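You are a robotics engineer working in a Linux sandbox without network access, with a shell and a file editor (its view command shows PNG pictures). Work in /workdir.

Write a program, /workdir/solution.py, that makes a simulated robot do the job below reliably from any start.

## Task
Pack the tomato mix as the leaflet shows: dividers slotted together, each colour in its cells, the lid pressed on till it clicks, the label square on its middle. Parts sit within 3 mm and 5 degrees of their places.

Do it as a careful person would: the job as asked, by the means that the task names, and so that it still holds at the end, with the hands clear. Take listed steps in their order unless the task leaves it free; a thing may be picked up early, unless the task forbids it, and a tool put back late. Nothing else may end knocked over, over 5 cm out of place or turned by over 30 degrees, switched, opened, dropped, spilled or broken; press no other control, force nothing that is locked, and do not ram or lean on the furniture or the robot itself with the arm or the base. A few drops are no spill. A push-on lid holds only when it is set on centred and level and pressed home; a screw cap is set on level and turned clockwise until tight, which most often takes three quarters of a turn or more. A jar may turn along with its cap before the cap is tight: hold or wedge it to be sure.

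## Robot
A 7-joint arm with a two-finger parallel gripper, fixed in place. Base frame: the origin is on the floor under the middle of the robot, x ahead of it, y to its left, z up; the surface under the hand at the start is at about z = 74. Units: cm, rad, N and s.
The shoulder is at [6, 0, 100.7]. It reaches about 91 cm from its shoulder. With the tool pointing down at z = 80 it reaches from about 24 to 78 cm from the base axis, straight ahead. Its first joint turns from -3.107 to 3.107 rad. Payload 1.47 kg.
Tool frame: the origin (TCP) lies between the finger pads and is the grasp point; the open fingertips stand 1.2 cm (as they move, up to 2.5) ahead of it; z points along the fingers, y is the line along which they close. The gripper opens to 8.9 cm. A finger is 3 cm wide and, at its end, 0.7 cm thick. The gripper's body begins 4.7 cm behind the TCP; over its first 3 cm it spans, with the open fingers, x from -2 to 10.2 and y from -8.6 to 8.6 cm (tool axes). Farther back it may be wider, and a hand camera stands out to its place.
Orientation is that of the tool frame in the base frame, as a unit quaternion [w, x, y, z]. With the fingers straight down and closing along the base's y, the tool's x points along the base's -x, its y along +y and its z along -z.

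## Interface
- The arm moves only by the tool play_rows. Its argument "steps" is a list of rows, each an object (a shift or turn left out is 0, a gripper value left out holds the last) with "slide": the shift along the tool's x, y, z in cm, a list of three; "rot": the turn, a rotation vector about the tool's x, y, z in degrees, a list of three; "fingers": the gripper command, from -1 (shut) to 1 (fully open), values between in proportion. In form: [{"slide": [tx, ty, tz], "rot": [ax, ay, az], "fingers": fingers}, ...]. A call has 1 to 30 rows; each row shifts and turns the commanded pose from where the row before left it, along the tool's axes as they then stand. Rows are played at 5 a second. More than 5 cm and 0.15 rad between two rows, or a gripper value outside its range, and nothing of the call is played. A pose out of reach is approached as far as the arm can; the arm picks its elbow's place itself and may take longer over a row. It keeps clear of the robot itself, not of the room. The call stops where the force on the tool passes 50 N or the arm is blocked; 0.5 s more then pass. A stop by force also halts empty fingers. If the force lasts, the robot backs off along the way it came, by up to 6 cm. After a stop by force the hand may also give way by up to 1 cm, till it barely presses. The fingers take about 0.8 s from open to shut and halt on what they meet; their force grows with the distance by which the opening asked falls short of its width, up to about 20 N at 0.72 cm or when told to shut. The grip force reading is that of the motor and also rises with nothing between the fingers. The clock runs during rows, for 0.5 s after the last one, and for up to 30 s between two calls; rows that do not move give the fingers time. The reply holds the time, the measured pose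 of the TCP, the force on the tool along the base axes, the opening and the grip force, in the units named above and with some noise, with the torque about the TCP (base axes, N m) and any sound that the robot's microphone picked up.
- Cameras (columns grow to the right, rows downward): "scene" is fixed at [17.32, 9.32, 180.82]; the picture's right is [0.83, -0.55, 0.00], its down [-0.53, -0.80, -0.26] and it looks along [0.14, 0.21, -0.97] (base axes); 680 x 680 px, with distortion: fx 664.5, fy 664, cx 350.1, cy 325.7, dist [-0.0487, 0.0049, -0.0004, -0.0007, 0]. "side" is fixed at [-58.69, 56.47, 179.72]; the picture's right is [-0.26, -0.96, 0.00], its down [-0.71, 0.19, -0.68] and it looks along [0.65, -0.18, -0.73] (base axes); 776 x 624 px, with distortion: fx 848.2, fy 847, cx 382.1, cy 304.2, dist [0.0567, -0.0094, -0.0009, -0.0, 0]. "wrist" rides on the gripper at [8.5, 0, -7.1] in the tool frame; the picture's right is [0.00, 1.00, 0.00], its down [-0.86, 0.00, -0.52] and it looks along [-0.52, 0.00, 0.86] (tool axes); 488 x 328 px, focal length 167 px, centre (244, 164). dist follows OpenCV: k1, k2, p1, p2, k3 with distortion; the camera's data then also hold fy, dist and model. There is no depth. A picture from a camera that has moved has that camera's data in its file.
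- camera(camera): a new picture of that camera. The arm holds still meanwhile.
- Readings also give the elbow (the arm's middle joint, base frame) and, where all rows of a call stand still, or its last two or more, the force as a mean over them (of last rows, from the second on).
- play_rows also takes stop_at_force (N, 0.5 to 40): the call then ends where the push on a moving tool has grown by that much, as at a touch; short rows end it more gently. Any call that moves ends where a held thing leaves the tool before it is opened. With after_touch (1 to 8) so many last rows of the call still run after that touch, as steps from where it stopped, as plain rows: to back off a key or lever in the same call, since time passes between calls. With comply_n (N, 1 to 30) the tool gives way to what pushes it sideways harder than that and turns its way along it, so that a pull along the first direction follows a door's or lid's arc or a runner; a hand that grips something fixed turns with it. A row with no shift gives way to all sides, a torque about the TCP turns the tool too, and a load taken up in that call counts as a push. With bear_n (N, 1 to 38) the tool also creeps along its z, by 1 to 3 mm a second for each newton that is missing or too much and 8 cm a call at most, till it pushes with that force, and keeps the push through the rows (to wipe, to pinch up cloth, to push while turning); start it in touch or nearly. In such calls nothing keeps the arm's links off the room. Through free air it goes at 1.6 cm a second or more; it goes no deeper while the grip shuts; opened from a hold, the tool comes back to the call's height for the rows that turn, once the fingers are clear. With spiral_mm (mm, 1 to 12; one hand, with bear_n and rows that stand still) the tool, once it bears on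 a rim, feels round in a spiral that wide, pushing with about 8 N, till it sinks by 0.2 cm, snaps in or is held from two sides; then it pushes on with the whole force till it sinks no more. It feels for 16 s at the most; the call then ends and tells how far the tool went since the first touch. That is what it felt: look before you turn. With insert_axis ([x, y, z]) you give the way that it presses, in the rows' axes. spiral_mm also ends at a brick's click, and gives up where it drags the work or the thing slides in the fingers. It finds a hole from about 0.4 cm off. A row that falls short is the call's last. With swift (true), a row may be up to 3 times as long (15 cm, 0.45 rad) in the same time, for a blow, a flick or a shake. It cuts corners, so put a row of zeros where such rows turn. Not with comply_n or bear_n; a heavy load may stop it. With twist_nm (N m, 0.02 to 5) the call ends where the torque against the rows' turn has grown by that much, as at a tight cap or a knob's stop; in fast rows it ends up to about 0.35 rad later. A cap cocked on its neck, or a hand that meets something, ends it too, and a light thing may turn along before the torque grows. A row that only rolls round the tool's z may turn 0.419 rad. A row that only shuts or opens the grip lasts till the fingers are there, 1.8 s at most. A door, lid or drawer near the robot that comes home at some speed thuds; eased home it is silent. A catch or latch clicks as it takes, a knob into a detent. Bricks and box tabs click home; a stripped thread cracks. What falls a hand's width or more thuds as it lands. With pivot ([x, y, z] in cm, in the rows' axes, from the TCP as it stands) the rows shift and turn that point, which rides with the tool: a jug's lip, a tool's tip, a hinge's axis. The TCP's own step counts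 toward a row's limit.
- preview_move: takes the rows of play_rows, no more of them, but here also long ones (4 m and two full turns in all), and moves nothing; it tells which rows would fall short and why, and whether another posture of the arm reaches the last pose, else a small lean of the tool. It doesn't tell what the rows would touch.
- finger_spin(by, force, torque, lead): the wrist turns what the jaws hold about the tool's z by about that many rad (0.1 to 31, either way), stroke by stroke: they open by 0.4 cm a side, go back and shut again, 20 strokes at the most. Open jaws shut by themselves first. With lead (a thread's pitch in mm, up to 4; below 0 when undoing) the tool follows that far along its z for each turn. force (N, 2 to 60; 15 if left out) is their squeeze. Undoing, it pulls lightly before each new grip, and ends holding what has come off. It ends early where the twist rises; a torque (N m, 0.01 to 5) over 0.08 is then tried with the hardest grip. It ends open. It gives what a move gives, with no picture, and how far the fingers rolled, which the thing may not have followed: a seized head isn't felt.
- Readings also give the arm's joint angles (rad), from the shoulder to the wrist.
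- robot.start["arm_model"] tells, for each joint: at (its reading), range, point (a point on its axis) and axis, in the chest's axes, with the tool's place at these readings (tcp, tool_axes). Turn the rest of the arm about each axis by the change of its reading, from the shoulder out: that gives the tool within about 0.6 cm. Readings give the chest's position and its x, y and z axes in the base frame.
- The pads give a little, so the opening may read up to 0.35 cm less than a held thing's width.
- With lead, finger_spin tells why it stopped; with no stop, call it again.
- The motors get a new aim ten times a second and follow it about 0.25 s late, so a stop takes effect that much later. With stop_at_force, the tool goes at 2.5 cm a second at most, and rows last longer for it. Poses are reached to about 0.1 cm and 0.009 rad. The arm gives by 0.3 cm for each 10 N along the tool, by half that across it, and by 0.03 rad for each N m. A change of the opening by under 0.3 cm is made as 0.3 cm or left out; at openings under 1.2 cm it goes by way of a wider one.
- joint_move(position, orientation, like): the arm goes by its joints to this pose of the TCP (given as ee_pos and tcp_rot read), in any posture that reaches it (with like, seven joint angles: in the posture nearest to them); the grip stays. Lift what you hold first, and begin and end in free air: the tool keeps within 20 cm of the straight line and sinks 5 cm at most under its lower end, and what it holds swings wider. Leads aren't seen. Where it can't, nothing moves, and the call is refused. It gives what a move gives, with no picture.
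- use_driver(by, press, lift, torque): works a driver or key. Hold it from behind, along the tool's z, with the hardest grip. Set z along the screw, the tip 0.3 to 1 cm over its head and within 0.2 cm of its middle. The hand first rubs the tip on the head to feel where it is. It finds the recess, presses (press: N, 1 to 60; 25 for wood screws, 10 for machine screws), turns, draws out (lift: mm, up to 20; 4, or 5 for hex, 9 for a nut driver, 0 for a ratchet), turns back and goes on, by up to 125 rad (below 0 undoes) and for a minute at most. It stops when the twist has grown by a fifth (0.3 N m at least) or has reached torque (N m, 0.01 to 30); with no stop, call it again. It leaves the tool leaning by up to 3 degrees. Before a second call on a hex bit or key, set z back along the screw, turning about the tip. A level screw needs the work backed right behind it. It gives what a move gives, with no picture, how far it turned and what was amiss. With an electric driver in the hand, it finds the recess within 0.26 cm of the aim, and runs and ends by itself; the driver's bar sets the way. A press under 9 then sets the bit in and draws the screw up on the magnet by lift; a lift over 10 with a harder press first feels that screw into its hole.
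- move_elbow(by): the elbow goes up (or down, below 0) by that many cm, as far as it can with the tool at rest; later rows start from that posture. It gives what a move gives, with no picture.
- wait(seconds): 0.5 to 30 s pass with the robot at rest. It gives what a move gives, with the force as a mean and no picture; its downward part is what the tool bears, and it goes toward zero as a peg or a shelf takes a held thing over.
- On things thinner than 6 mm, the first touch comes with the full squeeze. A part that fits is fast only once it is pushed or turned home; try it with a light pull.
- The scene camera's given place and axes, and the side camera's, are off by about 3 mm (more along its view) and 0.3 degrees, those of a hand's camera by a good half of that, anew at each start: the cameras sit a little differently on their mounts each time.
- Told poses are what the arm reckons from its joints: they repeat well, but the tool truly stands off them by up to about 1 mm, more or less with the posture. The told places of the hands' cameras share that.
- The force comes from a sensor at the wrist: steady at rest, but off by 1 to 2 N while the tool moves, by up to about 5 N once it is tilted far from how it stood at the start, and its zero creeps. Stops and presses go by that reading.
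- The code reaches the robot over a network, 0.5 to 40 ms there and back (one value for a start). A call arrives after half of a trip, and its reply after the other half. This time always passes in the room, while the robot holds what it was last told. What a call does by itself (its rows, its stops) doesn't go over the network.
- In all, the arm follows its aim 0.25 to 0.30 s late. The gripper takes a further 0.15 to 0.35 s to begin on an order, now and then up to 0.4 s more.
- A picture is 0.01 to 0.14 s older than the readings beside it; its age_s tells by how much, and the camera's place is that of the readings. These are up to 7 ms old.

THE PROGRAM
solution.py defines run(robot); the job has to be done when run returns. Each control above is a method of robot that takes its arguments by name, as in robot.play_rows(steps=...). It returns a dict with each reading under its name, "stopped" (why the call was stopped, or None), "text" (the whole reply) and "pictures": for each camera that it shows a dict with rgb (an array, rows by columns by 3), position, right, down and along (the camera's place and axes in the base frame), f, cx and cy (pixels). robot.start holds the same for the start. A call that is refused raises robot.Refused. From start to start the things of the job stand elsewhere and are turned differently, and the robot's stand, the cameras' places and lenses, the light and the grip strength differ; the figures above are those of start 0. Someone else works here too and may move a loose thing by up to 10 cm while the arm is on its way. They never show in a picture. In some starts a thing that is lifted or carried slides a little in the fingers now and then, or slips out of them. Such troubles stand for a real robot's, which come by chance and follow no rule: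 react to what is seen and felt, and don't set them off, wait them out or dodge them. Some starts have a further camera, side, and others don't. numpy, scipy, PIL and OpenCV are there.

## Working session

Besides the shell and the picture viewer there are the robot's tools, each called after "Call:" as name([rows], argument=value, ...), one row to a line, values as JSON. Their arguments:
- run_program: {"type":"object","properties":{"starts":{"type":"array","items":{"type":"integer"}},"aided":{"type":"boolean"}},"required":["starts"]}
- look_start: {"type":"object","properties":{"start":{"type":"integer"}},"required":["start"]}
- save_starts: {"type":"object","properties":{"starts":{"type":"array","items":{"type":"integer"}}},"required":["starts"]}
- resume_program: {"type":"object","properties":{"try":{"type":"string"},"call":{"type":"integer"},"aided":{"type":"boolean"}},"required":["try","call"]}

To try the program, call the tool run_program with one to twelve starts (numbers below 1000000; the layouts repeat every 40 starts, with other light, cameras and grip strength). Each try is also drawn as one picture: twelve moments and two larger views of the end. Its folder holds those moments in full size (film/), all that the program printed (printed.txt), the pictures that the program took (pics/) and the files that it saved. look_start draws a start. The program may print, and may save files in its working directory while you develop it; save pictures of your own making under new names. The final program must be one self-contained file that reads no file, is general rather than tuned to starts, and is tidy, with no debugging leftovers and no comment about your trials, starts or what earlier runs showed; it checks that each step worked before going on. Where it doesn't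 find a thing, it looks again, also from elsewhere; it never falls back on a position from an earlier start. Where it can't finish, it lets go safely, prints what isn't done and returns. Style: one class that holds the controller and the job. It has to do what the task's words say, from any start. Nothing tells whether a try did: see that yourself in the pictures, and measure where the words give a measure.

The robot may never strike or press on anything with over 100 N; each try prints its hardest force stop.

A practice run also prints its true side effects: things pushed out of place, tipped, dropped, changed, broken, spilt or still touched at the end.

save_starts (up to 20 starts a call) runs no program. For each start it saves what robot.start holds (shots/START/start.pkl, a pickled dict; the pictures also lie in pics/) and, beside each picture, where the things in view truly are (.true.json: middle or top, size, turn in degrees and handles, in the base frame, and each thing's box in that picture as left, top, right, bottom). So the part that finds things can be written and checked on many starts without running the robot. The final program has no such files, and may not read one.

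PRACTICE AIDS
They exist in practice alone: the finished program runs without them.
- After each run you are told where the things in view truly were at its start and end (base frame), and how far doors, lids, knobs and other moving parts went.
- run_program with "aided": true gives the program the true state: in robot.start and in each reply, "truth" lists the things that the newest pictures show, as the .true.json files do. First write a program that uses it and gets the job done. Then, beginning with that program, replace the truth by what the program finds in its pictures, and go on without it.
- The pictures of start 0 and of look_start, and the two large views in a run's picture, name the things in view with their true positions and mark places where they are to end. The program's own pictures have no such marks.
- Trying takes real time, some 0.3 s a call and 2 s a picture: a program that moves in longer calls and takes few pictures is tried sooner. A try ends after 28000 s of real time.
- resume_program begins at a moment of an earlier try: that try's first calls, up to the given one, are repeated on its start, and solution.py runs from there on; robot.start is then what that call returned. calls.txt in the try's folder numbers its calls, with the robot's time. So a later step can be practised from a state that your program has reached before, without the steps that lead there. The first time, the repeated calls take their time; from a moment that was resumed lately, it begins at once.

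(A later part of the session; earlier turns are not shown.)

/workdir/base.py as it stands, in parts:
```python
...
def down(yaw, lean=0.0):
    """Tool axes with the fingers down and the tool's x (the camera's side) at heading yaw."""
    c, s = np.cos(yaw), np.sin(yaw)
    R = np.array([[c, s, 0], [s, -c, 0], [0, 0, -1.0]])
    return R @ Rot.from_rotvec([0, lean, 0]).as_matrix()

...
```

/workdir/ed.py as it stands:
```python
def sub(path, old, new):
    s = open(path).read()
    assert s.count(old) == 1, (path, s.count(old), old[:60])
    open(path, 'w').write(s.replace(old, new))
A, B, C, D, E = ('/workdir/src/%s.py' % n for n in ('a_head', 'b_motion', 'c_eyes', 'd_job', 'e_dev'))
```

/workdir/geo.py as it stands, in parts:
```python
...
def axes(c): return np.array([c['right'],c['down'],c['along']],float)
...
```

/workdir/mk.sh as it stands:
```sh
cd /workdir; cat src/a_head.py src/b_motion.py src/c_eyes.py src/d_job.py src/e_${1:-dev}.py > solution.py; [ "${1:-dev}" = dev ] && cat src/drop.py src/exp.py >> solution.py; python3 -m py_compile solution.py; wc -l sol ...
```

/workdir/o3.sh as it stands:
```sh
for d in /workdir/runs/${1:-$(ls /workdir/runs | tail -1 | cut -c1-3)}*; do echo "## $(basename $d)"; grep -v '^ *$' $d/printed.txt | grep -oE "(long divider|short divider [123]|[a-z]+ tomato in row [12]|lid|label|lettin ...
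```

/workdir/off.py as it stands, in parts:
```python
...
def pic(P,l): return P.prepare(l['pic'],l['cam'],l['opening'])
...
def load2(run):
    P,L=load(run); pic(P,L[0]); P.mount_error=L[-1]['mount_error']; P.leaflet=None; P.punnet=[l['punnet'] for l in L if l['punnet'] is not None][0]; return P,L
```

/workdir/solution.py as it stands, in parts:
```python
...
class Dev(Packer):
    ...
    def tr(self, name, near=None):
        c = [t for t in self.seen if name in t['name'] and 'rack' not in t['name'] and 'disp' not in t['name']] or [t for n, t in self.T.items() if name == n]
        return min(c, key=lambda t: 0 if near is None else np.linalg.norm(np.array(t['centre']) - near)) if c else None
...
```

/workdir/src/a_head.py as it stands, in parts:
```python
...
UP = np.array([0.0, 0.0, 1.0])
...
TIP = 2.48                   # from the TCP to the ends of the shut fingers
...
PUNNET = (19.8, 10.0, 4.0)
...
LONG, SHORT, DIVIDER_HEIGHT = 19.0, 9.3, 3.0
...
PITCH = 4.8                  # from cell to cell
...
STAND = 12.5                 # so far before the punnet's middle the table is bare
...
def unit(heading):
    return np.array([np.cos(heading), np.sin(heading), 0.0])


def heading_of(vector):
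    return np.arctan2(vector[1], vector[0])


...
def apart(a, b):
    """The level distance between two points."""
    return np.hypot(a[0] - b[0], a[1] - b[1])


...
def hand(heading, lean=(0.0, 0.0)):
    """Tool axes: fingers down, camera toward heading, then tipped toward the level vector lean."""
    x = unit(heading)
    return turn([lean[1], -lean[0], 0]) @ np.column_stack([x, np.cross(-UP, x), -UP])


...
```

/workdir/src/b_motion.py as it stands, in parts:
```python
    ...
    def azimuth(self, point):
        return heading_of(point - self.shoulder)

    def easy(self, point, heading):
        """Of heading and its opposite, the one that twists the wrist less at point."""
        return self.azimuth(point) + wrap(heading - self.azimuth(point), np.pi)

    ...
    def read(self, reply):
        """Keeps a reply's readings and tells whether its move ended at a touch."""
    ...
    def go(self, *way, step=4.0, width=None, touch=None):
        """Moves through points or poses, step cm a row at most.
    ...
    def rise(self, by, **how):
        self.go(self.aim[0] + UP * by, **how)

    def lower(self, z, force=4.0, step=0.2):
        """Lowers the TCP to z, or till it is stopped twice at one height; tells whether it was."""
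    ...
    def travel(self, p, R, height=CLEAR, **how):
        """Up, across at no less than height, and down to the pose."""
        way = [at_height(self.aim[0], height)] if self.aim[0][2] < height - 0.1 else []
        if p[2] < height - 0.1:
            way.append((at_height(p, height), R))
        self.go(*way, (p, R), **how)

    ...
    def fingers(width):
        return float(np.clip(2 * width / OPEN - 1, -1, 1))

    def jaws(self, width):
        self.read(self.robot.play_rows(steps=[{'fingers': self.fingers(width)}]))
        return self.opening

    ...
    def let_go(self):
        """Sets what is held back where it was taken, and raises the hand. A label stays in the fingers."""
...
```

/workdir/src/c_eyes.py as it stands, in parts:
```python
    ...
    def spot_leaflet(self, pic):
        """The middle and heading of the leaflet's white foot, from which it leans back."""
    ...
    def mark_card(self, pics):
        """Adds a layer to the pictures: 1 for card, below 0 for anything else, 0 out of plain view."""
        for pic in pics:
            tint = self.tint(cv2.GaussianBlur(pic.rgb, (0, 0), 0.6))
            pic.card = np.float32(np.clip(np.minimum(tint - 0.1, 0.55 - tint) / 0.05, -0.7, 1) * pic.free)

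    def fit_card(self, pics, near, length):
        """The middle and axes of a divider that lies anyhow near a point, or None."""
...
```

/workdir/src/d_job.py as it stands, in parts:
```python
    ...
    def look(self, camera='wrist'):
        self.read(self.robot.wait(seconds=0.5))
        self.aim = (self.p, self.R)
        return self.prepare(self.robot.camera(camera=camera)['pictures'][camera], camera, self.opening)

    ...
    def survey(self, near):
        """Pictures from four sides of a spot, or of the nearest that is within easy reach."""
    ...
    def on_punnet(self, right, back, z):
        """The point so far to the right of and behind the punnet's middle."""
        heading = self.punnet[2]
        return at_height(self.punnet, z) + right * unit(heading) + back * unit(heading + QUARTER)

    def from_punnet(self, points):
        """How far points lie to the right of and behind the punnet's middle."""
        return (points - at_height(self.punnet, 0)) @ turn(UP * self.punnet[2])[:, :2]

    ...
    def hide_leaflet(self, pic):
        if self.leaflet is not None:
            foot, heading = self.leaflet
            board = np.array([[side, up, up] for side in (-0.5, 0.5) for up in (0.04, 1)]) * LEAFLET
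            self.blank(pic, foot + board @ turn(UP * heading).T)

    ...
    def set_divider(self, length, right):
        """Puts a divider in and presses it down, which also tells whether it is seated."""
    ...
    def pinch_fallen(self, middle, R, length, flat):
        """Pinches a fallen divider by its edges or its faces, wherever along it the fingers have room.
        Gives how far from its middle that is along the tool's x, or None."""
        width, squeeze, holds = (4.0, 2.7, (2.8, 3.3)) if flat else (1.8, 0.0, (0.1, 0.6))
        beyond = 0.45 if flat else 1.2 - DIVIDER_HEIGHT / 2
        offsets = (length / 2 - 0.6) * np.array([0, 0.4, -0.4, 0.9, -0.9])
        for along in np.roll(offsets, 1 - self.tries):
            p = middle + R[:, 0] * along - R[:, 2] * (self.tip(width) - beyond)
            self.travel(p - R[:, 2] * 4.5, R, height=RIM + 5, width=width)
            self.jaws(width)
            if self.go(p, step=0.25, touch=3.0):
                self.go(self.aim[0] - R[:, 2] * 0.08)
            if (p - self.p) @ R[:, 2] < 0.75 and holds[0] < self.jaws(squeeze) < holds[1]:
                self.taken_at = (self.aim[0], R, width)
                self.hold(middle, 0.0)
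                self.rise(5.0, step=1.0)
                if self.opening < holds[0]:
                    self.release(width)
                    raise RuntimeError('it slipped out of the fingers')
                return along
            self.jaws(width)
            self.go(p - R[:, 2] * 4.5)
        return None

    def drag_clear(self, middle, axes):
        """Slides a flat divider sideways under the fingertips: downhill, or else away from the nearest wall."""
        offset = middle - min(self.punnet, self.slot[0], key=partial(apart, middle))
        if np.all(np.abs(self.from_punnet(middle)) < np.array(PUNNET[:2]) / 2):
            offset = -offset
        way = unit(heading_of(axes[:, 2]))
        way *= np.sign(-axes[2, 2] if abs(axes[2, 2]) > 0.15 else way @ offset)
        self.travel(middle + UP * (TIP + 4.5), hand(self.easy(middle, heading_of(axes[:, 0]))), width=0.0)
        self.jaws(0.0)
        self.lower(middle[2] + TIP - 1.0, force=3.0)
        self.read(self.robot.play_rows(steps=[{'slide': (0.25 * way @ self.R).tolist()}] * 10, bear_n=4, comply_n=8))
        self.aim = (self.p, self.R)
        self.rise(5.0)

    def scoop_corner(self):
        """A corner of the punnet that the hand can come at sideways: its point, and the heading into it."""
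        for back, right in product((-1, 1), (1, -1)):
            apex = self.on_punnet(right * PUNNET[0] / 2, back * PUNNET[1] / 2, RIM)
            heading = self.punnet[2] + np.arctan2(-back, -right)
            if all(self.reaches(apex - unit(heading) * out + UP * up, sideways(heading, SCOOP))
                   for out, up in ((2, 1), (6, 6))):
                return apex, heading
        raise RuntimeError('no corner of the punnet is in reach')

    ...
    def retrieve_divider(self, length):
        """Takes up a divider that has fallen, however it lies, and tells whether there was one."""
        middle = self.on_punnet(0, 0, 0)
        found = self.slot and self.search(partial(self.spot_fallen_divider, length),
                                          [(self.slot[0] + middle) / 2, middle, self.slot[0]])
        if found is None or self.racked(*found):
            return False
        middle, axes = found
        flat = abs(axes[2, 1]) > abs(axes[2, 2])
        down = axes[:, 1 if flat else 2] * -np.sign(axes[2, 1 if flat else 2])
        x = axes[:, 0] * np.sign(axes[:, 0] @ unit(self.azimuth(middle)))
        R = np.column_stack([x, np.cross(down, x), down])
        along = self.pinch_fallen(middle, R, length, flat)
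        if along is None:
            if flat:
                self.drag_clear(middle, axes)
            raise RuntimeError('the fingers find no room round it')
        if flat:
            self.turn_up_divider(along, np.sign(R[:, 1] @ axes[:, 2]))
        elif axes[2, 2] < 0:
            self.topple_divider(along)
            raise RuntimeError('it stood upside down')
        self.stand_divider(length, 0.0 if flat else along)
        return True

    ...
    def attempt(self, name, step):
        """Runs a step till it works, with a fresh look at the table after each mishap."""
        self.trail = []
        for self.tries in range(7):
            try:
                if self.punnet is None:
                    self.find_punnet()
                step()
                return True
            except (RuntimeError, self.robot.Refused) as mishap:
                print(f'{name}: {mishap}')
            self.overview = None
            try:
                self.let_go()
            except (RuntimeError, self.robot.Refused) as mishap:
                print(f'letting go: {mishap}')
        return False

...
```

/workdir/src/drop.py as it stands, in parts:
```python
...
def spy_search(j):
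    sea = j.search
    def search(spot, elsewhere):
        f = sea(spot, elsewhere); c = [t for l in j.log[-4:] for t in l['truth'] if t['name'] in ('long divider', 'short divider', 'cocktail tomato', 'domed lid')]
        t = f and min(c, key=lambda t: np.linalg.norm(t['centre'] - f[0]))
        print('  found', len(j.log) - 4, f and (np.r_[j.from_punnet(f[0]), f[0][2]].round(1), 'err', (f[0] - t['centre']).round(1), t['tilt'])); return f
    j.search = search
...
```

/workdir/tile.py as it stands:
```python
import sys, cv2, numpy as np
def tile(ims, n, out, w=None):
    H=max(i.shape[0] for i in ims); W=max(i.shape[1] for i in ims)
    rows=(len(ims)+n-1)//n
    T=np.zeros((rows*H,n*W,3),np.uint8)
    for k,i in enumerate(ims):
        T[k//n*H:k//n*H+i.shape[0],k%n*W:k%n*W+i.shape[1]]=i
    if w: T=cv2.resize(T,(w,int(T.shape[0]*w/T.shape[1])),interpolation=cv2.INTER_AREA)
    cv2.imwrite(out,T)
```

Call:
resume_program(try="057_start7", call=438, aided=true)

```text
start 7: the program ran to its end; ended at 1311 s after 375 calls; force stops 0; side effects: mix short on the floor; picture: runs/060_start7/film.png
truly, at the start (base frame, cm): long divider middle [57.8, -25.3, 76.1], turned -96.0 degrees; short divider middle [45.9, -24.1, 76.1], turned -96.0 degrees; short divider middle [49.8, -24.5, 76.1], turned -96.0 degrees; short divider middle [53.8, -24.9, 76.1], turned -96.0 degrees; cocktail tomato middle [51.0, 26.4, 76.0], turned -179.0 degrees; cocktail tomato middle [64.5, 33.4, 76.0], turned -132.0 degrees; cocktail tomato middle [44.1, 33.1, 76.0], turned -85.0 degrees; cocktail tomato middle [57.8, 26.5, 76.0], turned -38.0 degrees; cocktail tomato middle [64.6, 26.6, 76.0], turned 9.0 degrees; cocktail tomato middle [50.9, 33.2, 76.0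], turned 56.0 degrees; cocktail tomato middle [57.7, 33.3, 76.0], turned 103.0 degrees; cocktail tomato middle [44.2, 26.3, 76.0], turned 150.0 degrees; tomato label middle [47.0, 52.0, 81.0], turned -118.0 degrees; domed lid middle [80.5, -17.4, 75.0], turned 91.0 degrees; cell punnet middle [55.5, 7.5, 76.6], turned -90.0 degrees; divider rack middle [51.8, -24.7, 74.7], turned -96.0 degrees
truly, at the end (base frame, cm): long divider middle [55.6, 7.5, 76.5], turned 90.0 degrees; short divider middle [37.6, -10.3, 0.1], turned -90.0 degrees; short divider middle [51.0, -24.6, 76.1], turned -96.0 degrees; short divider middle [55.0, -25.0, 76.1], turned -96.0 degrees; cocktail tomato middle [51.0, 26.4, 76.0], turned -179.0 degrees; cocktail tomato middle [64.5, 33.4, 76.0], turned -132.0 degrees; cocktail tomato middle [44.1, 33.1, 76.0], turned -85.0 degrees; cocktail tomato middle [57.8, 26.5, 76.0], turned -38.0 degrees; cocktail tomato middle [64.6, 26.6, 76.0], turned 9.0 degrees; cocktail tomato middle [50.9, 33.2, 76.0], turned 56.0 degrees; cocktail tomato middle [57.7, 33.3, 76.0], turned 103.0 degrees; cocktail tomato middle [44.2, 26.3, 76.0], turned 150.0 degrees; tomato label middle [47.0, 52.0, 81.0], turned -118.0 degrees; domed lid middle [80.5, -17.4, 75.0], turned 91.0 degrees; cell punnet middle [55.7, 7.5, 76.6], turned -90.0 degrees; pulp tray middle [54.3, 29.9, 74.7], turned -89.0 degrees
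3,  74.4]), 'err', array([-0.1, -0. ,  0.3]), 90)
   drag_clear touch 0.8short divider 1: the fingers find no room round it
   MISHAP at call 749 log 31 [ 34.  -10.7  81.5] [-0.2 -0.3 -0.2  2.8 -0.1  0.6  1.4]
  found 32 (array([ 18.2, -21.2,  74.5]), 'err', array([-0. , -0. ,  0.4]), 90)
   heard thud call 773
   drag_clear touch 0.46short divider 1: the fingers find no room round it
   MISHAP at call 809 log 36 [ 32.  -10.5  80.4] [-0.2 -0.3 -0.2  2.9 -0.1  0.6  1.4]
t 1311.1 calls 813 [442]
```

```bash
cd /workdir && sh o3.sh
```

```text
## 060_start7
@438 short divider 1: go @442 found 3 ([ 26.8 -12.6 74.4] t90) short divider 1: the fingers find no room round it @496 found 8 ([ 26.7 -14.2 74.4] t90) short divider 1: the fingers find no room round it @556 found 17 ([ 18.7 -15.1 74.4] t90) short divider 1: the fingers find no room round it @629 found 22 ([ 18.6 -17.1 74.4] t90) short divider 1: the fingers find no room round it @689 found 27 ([ 18.4 -19.3 74.4] t90) short divider 1: the fingers find no room round it @749 found 32 ([ 18.2 -21.2 74.5] t90) short divider 1: the fingers find no room round it @809 
```

```bash
cd /workdir && cat > t_card.py <<'EOF'
from off import *
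for d in sorted(glob.glob('runs/048*')+glob.glob('runs/057*')+glob.glob('runs/06[0-9]*')):
  try: P,L=load2(d[5:])
  except Exception: continue
  S=[l for l in L if l['tag']=='survey' and 'div' in l['step']]; last=None
  for k in range(0,len(S)-3,4):
    l=S[k+3]; P.punnet=l['punnet']; P.slot=l.get('slot'); P.seated=l.get('seated',[])
    c=[t for m in S[k:k+4] for t in m['truth'] if t['name'] in('long divider','short divider') and t['tilt']>70 and t['centre'][2]<75.3]
    if not c: continue
    t=c[-1]; c=np.array(t['centre'])
    if last is not None and apart(c,last)<.6: continue
    last=c; length=LONG if 'long' in t['name'] else SHORT
    pics=[pic(P,m) for m in S[k:k+4]]; P.leaflet=P.spot_leaflet(pic(P,L[1]))
    for p in pics: P.hide_leaflet(p)
    P.mark_card(pics); f=P.fit_card(pics,c,length)
    print(d[5:],length,P.from_punnet(c).round(1),c[2],t['tilt'],f and ((f[0]-c).round(2),np.degrees(np.arcsin(f[1][2,[0,2]])).round(0)))
EOF
python3 t_card.py; grep -h -A1 "found.*7[45]\.[0-9]\]" runs/048*/printed.txt | sed -E 's/ +/ /g' | cut -c1-150 | head -20
```

```text
057_start13 9.3 [-0.1 -8.7] 74.5 77 (array([0.09, 0.02, 0.11]), array([-0.,  6.]))
057_start20 9.3 [12.3 -7.2] 74.7 90 (array([-0.03, -0.08,  0.32]), array([ 0., -0.]))
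057_start28 9.3 [-0.  -9.1] 74.4 78 (array([-0.01, -0.01,  0.03]), array([ 0., -5.]))
057_start7 9.3 [ 26.8 -11.9] 74.1 90 (array([-0.18,  0.09,  0.37]), array([-1., -8.]))
060_start7 9.3 [ 26.8 -12.6] 74.1 90 (array([ 0.03, -0.02,  0.32]), array([-0., -0.]))
060_start7 9.3 [ 26.7 -14.2] 74.1 90 (array([ 0.01, -0.  ,  0.3 ]), array([ 0., -3.]))
060_start7 9.3 [ 18.7 -15.1] 74.1 90 (array([ 0.02, -0.07,  0.3 ]), array([ 1., -2.]))
060_start7 9.3 [ 18.5 -17.1] 74.1 90 (array([-0.03, -0.08,  0.29]), array([ 1., -2.]))
060_start7 9.3 [ 18.3 -19.3] 74.1 90 (array([-0.04, -0.03,  0.31]), array([-1.,  4.]))
060_start7 9.3 [ 18.2 -21.2] 74.1 90 (array([-0.04, -0.01,  0.37]), array([ 1., -3.]))
```

```bash
cd /workdir && cat > src/exp.py <<'EOF'
RESUME = ('060_start7', 496)
def experiment(j):
    j.grip = None; j.let_go(); j.survey(j.on_punnet(26.7, -14.2, 0))
    for how in ('plain', 'noback', 'deep', 'bear'):
        t = j.tr('short divider', j.on_punnet(26.7, -14.2, 74)); c = np.array(t['centre']); R = hand(j.easy(c, np.radians(t['yaw'])))
        j.travel(c + UP * (TIP + 3), R, width=4.0); j.jaws(4.0)
        hit = j.go(c + UP * (TIP - .8), step=.25, touch=3.0); z = j.p[2]
        if how == 'plain': j.go(j.aim[0] + UP * .08)
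        if how == 'deep': j.go(j.aim[0] - UP * .15)
        f = j.force[2]
        if how == 'bear': j.read(j.robot.play_rows(steps=[{'fingers': j.fingers(2.7)}] * 5, bear_n=4)); j.aim = (j.p, j.R)
        else: j.jaws(2.7)
        print(how, hit, 'z %.2f %.2f' % (z - TIP, j.p[2] - TIP), 'f', f, j.force[2], 'o', j.opening, j.squeeze, end=' ')
        try: j.rise(1.5, step=.5)
        except RuntimeError as e: print(e)
        j.look(); t = j.tr('short divider', c); print(j.opening, t['centre'], t['tilt'])
        if t['centre'][2] > 74.5: j.rise(-1.4, step=.5)
        j.jaws(4.0); j.rise(4); j.look()
EOF
sh mk.sh
```

```text
1780 solution.py
```

Call:
resume_program(try="060_start7", call=496, aided=true)

```text
start 7: the program ran to its end; ended at 868 s after 65 calls; force stops 0; side effects: none; picture: runs/061_start7/film.png
truly, at the start (base frame, cm): long divider middle [57.8, -25.3, 76.1], turned -96.0 degrees; short divider middle [45.9, -24.1, 76.1], turned -96.0 degrees; short divider middle [49.8, -24.5, 76.1], turned -96.0 degrees; short divider middle [53.8, -24.9, 76.1], turned -96.0 degrees; cocktail tomato middle [51.0, 26.4, 76.0], turned -179.0 degrees; cocktail tomato middle [64.5, 33.4, 76.0], turned -132.0 degrees; cocktail tomato middle [44.1, 33.1, 76.0], turned -85.0 degrees; cocktail tomato middle [57.8, 26.5, 76.0], turned -38.0 degrees; cocktail tomato middle [64.6, 26.6, 76.0], turned 9.0 degrees; cocktail tomato middle [50.9, 33.2, 76.0], turned 56.0 degrees; cocktail tomato middle [57.7, 33.3, 76.0], turned 103.0 degrees; cocktail tomato middle [44.2, 26.3, 76.0], turned 150.0 degrees; tomato label middle [47.0, 52.0, 81.0], turned -118.0 degrees; domed lid middle [80.5, -17.4, 75.0], turned 91.0 degrees; cell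 punnet middle [55.5, 7.5, 76.6], turned -90.0 degrees; divider rack middle [51.8, -24.7, 74.7], turned -96.0 degrees
truly, at the end (base frame, cm): long divider middle [55.6, 7.5, 76.5], turned 90.0 degrees; short divider middle [40.5, -11.3, 74.1], turned -98.0 degrees; short divider middle [51.0, -24.6, 76.1], turned -96.0 degrees; short divider middle [55.0, -25.0, 76.1], turned -96.0 degrees; cocktail tomato middle [51.0, 26.4, 76.0], turned -179.0 degrees; cocktail tomato middle [64.5, 33.4, 76.0], turned -132.0 degrees; cocktail tomato middle [44.1, 33.1, 76.0], turned -85.0 degrees; cocktail tomato middle [57.8, 26.5, 76.0], turned -38.0 degrees; cocktail tomato middle [64.6, 26.6, 76.0], turned 9.0 degrees; cocktail tomato middle [50.9, 33.2, 76.0], turned 56.0 degrees; cocktail tomato middle [57.7, 33.3, 76.0], turned 103.0 degrees; cocktail tomato middle [44.2, 26.3, 76.0], turned 150.0 degrees; tomato label middle [47.0, 52.0, 81.0], turned -118.0 degrees; domed lid middle [80.5, -17.4, 75.0], turned 91.0 degrees; divider rack middle [52.8, -24.8, 74.7], turned -96.0 degrees; cell punnet middle [55.7, 7.5, 76.6], turned -90.0 degrees
   MISHAP at call 496 log 2 [ 40.6 -19.2  81.5] [-0.1  0.  -0.4  2.5  0.   0.6  1.2]
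plain True z 73.94 74.03 f 0.0 0.3 o 2.68 0.0 2.68 [40.6, -11.3, 74.1] 90
noback True z 73.91 74.01 f 0.6 2.9 o 3.0 18.5 3.0 [40.5, -11.3, 75.5] 90
deep True z 73.94 74.03 f 3.1 6.1 o 3.0 15.9 3.0 [40.5, -11.3, 75.4] 90
bear True z 73.94 74.01 f 0.7 3.2 o 3.0 18.8 3.0 [40.5, -11.3, 75.5] 90
t 868.2 calls 561 []
```

```bash
cd /workdir && grep -v '^ *$' runs/$(ls runs | tail -1)/printed.txt | sed -E 's/ +/ /g'
```

```text
 MISHAP at call 496 log 2 [ 40.6 -19.2 81.5] [-0.1 0. -0.4 2.5 0. 0.6 1.2]
plain True z 73.94 74.03 f 0.0 0.3 o 2.68 0.0 2.68 [40.6, -11.3, 74.1] 90
noback True z 73.91 74.01 f 0.6 2.9 o 3.0 18.5 3.0 [40.5, -11.3, 75.5] 90
deep True z 73.94 74.03 f 3.1 6.1 o 3.0 15.9 3.0 [40.5, -11.3, 75.4] 90
bear True z 73.94 74.01 f 0.7 3.2 o 3.0 18.8 3.0 [40.5, -11.3, 75.5] 90
t 868.2 calls 561 []
```

```bash
cd /workdir && python3 - <<'EOF'
from ed import *
s=open(D).read()
a=s.index('    def drag_clear'); b=s.index('    def scoop_corner')
s=s[:a]+'''    def drag_clear(self, middle, axes):
        """Slides a flat divider away from the nearest wall: in turn by its face and with the fingers astride it."""
        right, back = self.from_punnet(middle)
        offset = middle - min(self.punnet, self.slot[0], key=partial(apart, middle))
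        if abs(right) < PUNNET[0] / 2 and abs(back) < PUNNET[1] / 2 or back < -STAND - 2:
            offset = -offset
        way, width = unit(heading_of(axes[:, 2])), 0.0 if self.tries % 2 else 4.0
        self.travel(middle + UP * (TIP + 4.5), hand(self.easy(middle, heading_of(axes[:, 0]))), width=width)
        self.jaws(width)
        self.lower(middle[2] + TIP - 1.0, force=3.0)
        rows = [{'slide': (0.25 * np.sign(way @ offset) * way @ self.R).tolist()}] * 12
        self.read(self.robot.play_rows(steps=rows, bear_n=4, comply_n=8))
        self.aim = (self.p, self.R)
        self.rise(5.0)

'''+s[b:]
s=s.replace('''            if self.go(p, step=0.25, touch=3.0):
                self.go(self.aim[0] - R[:, 2] * 0.08)
''','''            self.go(p, step=0.25, touch=3.0)
''')
s=s.replace("beyond = 0.45 if flat","beyond = 0.6 if flat").replace("(p - self.p) @ R[:, 2] < 0.75","(p - self.p) @ R[:, 2] < 0.9")
s=s.replace('''        x = axes[:, 0] * np.sign(axes[:, 0] @ unit(self.azimuth(middle)))
        R = np.column_stack([x, np.cross(down, x), down])
''','''        x = axes[:, 0] * np.sign(axes[:, 0] @ unit(self.azimuth(middle)))
        R = hand(heading_of(x)) if flat and down[2] < -0.985 else np.column_stack([x, np.cross(down, x), down])
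''')
open(D,'w').write(s)
EOF
cat > src/exp.py <<'EOF'
RESUME = ('057_start13', 421)
def experiment(j):
    spy_search(j); j.grip = None; j.let_go(); trail = j.trail
    def step():
        if not j.tries: j.trail = trail; raise RuntimeError('go')
        j.set_divider(SHORT, -PITCH)
    print(j.attempt('short divider 1', step) and 'packed')
EOF
sh mk.sh
```

```text
1769 solution.py
```

Call:
resume_program(try="057_start13", call=421, aided=true)

```text
start 13: the program ran to its end; ended at 1094 s after 307 calls; force stops 0; side effects: none; picture: runs/062_start13/film.png
truly, at the start (base frame, cm): long divider middle [43.3, -24.5, 76.1], turned -109.0 degrees; short divider middle [32.0, -20.6, 76.1], turned -109.0 degrees; short divider middle [35.8, -21.9, 76.1], turned -109.0 degrees; short divider middle [39.6, -23.2, 76.1], turned -109.0 degrees; cocktail tomato middle [45.3, 22.3, 76.0], turned 178.0 degrees; cocktail tomato middle [59.1, 28.5, 76.0], turned -135.0 degrees; cocktail tomato middle [38.8, 29.3, 76.0], turned -88.0 degrees; cocktail tomato middle [52.1, 22.0, 76.0], turned -41.0 degrees; cocktail tomato middle [58.9, 21.7, 76.0], turned 6.0 degrees; cocktail tomato middle [45.6, 29.0, 76.0], turned 53.0 degrees; cocktail tomato middle [52.4, 28.8, 76.0], turned 100.0 degrees; cocktail tomato middle [38.5, 22.5, 76.0], turned 147.0 degrees; tomato label middle [51.0, 42.2, 81.0], turned -62.0 degrees; domed lid middle [60.5, -12.0, 75.0], turned 71.0 degrees; cell punnet middle [45.5, 2.5, 76.6], turned -90.0 degrees; pulp tray middle [48.8, 25.5, 74.7], turned -92.0 degrees
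truly, at the end (base frame, cm): long divider middle [45.7, 2.6, 76.5], turned 90.0 degrees; short divider middle [36.6, 2.7, 74.5], turned 92.0 degrees; short divider middle [35.8, -21.9, 76.1], turned -109.0 degrees; short divider middle [39.6, -23.2, 76.1], turned -109.0 degrees; cocktail tomato middle [45.3, 22.3, 76.0], turned 178.0 degrees; cocktail tomato middle [59.1, 28.5, 76.0], turned -135.0 degrees; cocktail tomato middle [38.8, 29.3, 76.0], turned -88.0 degrees; cocktail tomato middle [52.1, 22.0, 76.0], turned -41.0 degrees; cocktail tomato middle [58.9, 21.7, 76.0], turned 6.0 degrees; cocktail tomato middle [45.6, 29.0, 76.0], turned 53.0 degrees; cocktail tomato middle [52.4, 28.8, 76.0], turned 100.0 degrees; cocktail tomato middle [38.5, 22.5, 76.0], turned 147.0 degrees; tomato label middle [51.0, 42.2, 81.0], turned -62.0 degrees; domed lid middle [60.5, -12.0, 75.0], turned 71.0 degrees; cell punnet middle [45.7, 2.6, 76.6], turned -90.0 degrees; pulp tray middle [48.8, 25.5, 74.7], turned -92.0 degrees
.4]
  found 23 (array([-0.1, -8.9, 74.6]), 'err', array([0.1, 0.1, 0.1]), 78)
   drag_clear touch 1.05short divider 1: the fingers find no room round it
   MISHAP at call 674 log 27 [33.8  2.6 81.3] [ 0.4 -0.4 -0.4  2.9 -0.2  0.6 -1.3]
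  found 28 (array([-0.1, -9. , 74.6]), 'err', array([0.1, 0.1, 0.1]), 78)
   drag_clear touch 1.97short divider 1: the fingers find no room round it
   MISHAP at call 724 log 32 [33.6  2.7 81.9] [ 0.4 -0.4 -0.4  2.9 -0.2  0.6 -1.3]
False
t 1094.0 calls 728 [425]
```

```bash
cd /workdir && sh o3.sh; sed -i "s/^RESUME.*/RESUME = ('057_start7', 438)/" src/exp.py; sh mk.sh
```

```text
## 062_start13
@421 short divider 1: go @425 found 3 ([-0.1 -8.6 74.6] t77) short divider 1: the fingers find no room round it @474 found 8 ([-0.1 -8.8 74.6] t77) short divider 1: the fingers find no room round it @524 found 13 ([-0.1 -8.7 74.6] t77) short divider 1: the fingers find no room round it @574 found 18 ([-0.1 -8.9 74.5] t78) short divider 1: the fingers find no room round it @624 found 23 ([-0.1 -8.9 74.6] t78) short divider 1: the fingers find no room round it @674 found 28 ([-0.1 -9.  74.6] t78) short divider 1: the fingers find no room round it @724 
1769 solution.py
```

Call:
resume_program(try="057_start7", call=438, aided=true)

```text
start 7: the program ran to its end; ended at 1203 s after 299 calls; force stops 0; side effects: none; picture: runs/063_start7/film.png
truly, at the start (base frame, cm): long divider middle [57.8, -25.3, 76.1], turned -96.0 degrees; short divider middle [45.9, -24.1, 76.1], turned -96.0 degrees; short divider middle [49.8, -24.5, 76.1], turned -96.0 degrees; short divider middle [53.8, -24.9, 76.1], turned -96.0 degrees; cocktail tomato middle [51.0, 26.4, 76.0], turned -179.0 degrees; cocktail tomato middle [64.5, 33.4, 76.0], turned -132.0 degrees; cocktail tomato middle [44.1, 33.1, 76.0], turned -85.0 degrees; cocktail tomato middle [57.8, 26.5, 76.0], turned -38.0 degrees; cocktail tomato middle [64.6, 26.6, 76.0], turned 9.0 degrees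; cocktail tomato middle [50.9, 33.2, 76.0], turned 56.0 degrees; cocktail tomato middle [57.7, 33.3, 76.0], turned 103.0 degrees; cocktail tomato middle [44.2, 26.3, 76.0], turned 150.0 degrees; tomato label middle [47.0, 52.0, 81.0], turned -118.0 degrees; domed lid middle [80.5, -17.4, 75.0], turned 91.0 degrees; cell punnet middle [55.5, 7.5, 76.6], turned -90.0 degrees; divider rack middle [51.8, -24.7, 74.7], turned -96.0 degrees
truly, at the end (base frame, cm): long divider middle [55.5, 7.4, 76.5], turned 90.0 degrees; short divider middle [55.5, 12.3, 76.5], turned 180.0 degrees; short divider middle [51.2, -24.6, 76.1], turned -96.0 degrees; short divider middle [55.2, -25.0, 76.1], turned -96.0 degrees; cocktail tomato middle [51.0, 26.4, 76.0], turned -179.0 degrees; cocktail tomato middle [64.5, 33.4, 76.0], turned -132.0 degrees; cocktail tomato middle [44.1, 33.1, 76.0], turned -85.0 degrees; cocktail tomato middle [57.8, 26.5, 76.0], turned -38.0 degrees; cocktail tomato middle [64.6, 26.6, 76.0], turned 9.0 degrees; cocktail tomato middle [50.9, 33.2, 76.0], turned 56.0 degrees; cocktail tomato middle [57.7, 33.3, 76.0], turned 103.0 degrees; cocktail tomato middle [44.2, 26.3, 76.0], turned 150.0 degrees; tomato label middle [47.0, 52.0, 81.0], turned -118.0 degrees; domed lid middle [80.5, -17.4, 75.0], turned 91.0 degrees; cell punnet middle [55.5, 7.4, 76.6], turned -90.0 degrees; pulp tray middle [54.3, 29.9, 74.7], turned -89.0 degrees
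4.5] [ 0.4  0.3  0.3  2.3 -1.2  1.   0.8]
  found 27 (array([-8.5, -3.5, 78.9]), 'err', array([-0.1,  0.1,  0.2]), 90)
   turn_up_divider touch 0.49short divider 1: the fingers missed it
   MISHAP at call 679 log 31 [49.7 18.1 84.6] [ 0.5  0.2  0.2  2.3 -1.2  1.   0.8]
  found 32 (array([-8.5, -3.7, 78.9]), 'err', array([-0.1, -0. ,  0.2]), 90)
   stand_divider touch 1.35   held corr -0.06 err [-0.11  0.13 -0.09] tilt 0 T78.97 T77.93  => (-0.10 0.01 z76.5 y0 t0)
packed
t 1203.5 calls 737 [442]
```

```bash
cd /workdir && sh o3.sh
```

```text
## 063_start7
@438 short divider 1: go @442 found 3 ([ 26.8 -12.6 74.4] t90) short divider 1: the fingers find no room round it @491 found 8 ([ 26.6 -14.5 74.4] t90) short divider 1: the fingers find no room round it @546 found 17 ([ 34.8 -13.6 74.4] t90) short divider 1: the fingers find no room round it @609 found 22 ([ 34.6 -15.6 74.4] t90) short divider 1: the fingers missed it @644 found 27 ([-8.5 -3.5 78.9] t90) short divider 1: the fingers missed it @679 found 32 ([-8.5 -3.7 78.9] t90) packed 
```

```bash
cd /workdir && sed -i 's/for self.tries in range(7)/for self.tries in range(9)/' src/d_job.py && echo 'RESUME = ("", 0)' > src/exp.py && sh mk.sh
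```

```text
1763 solution.py
```

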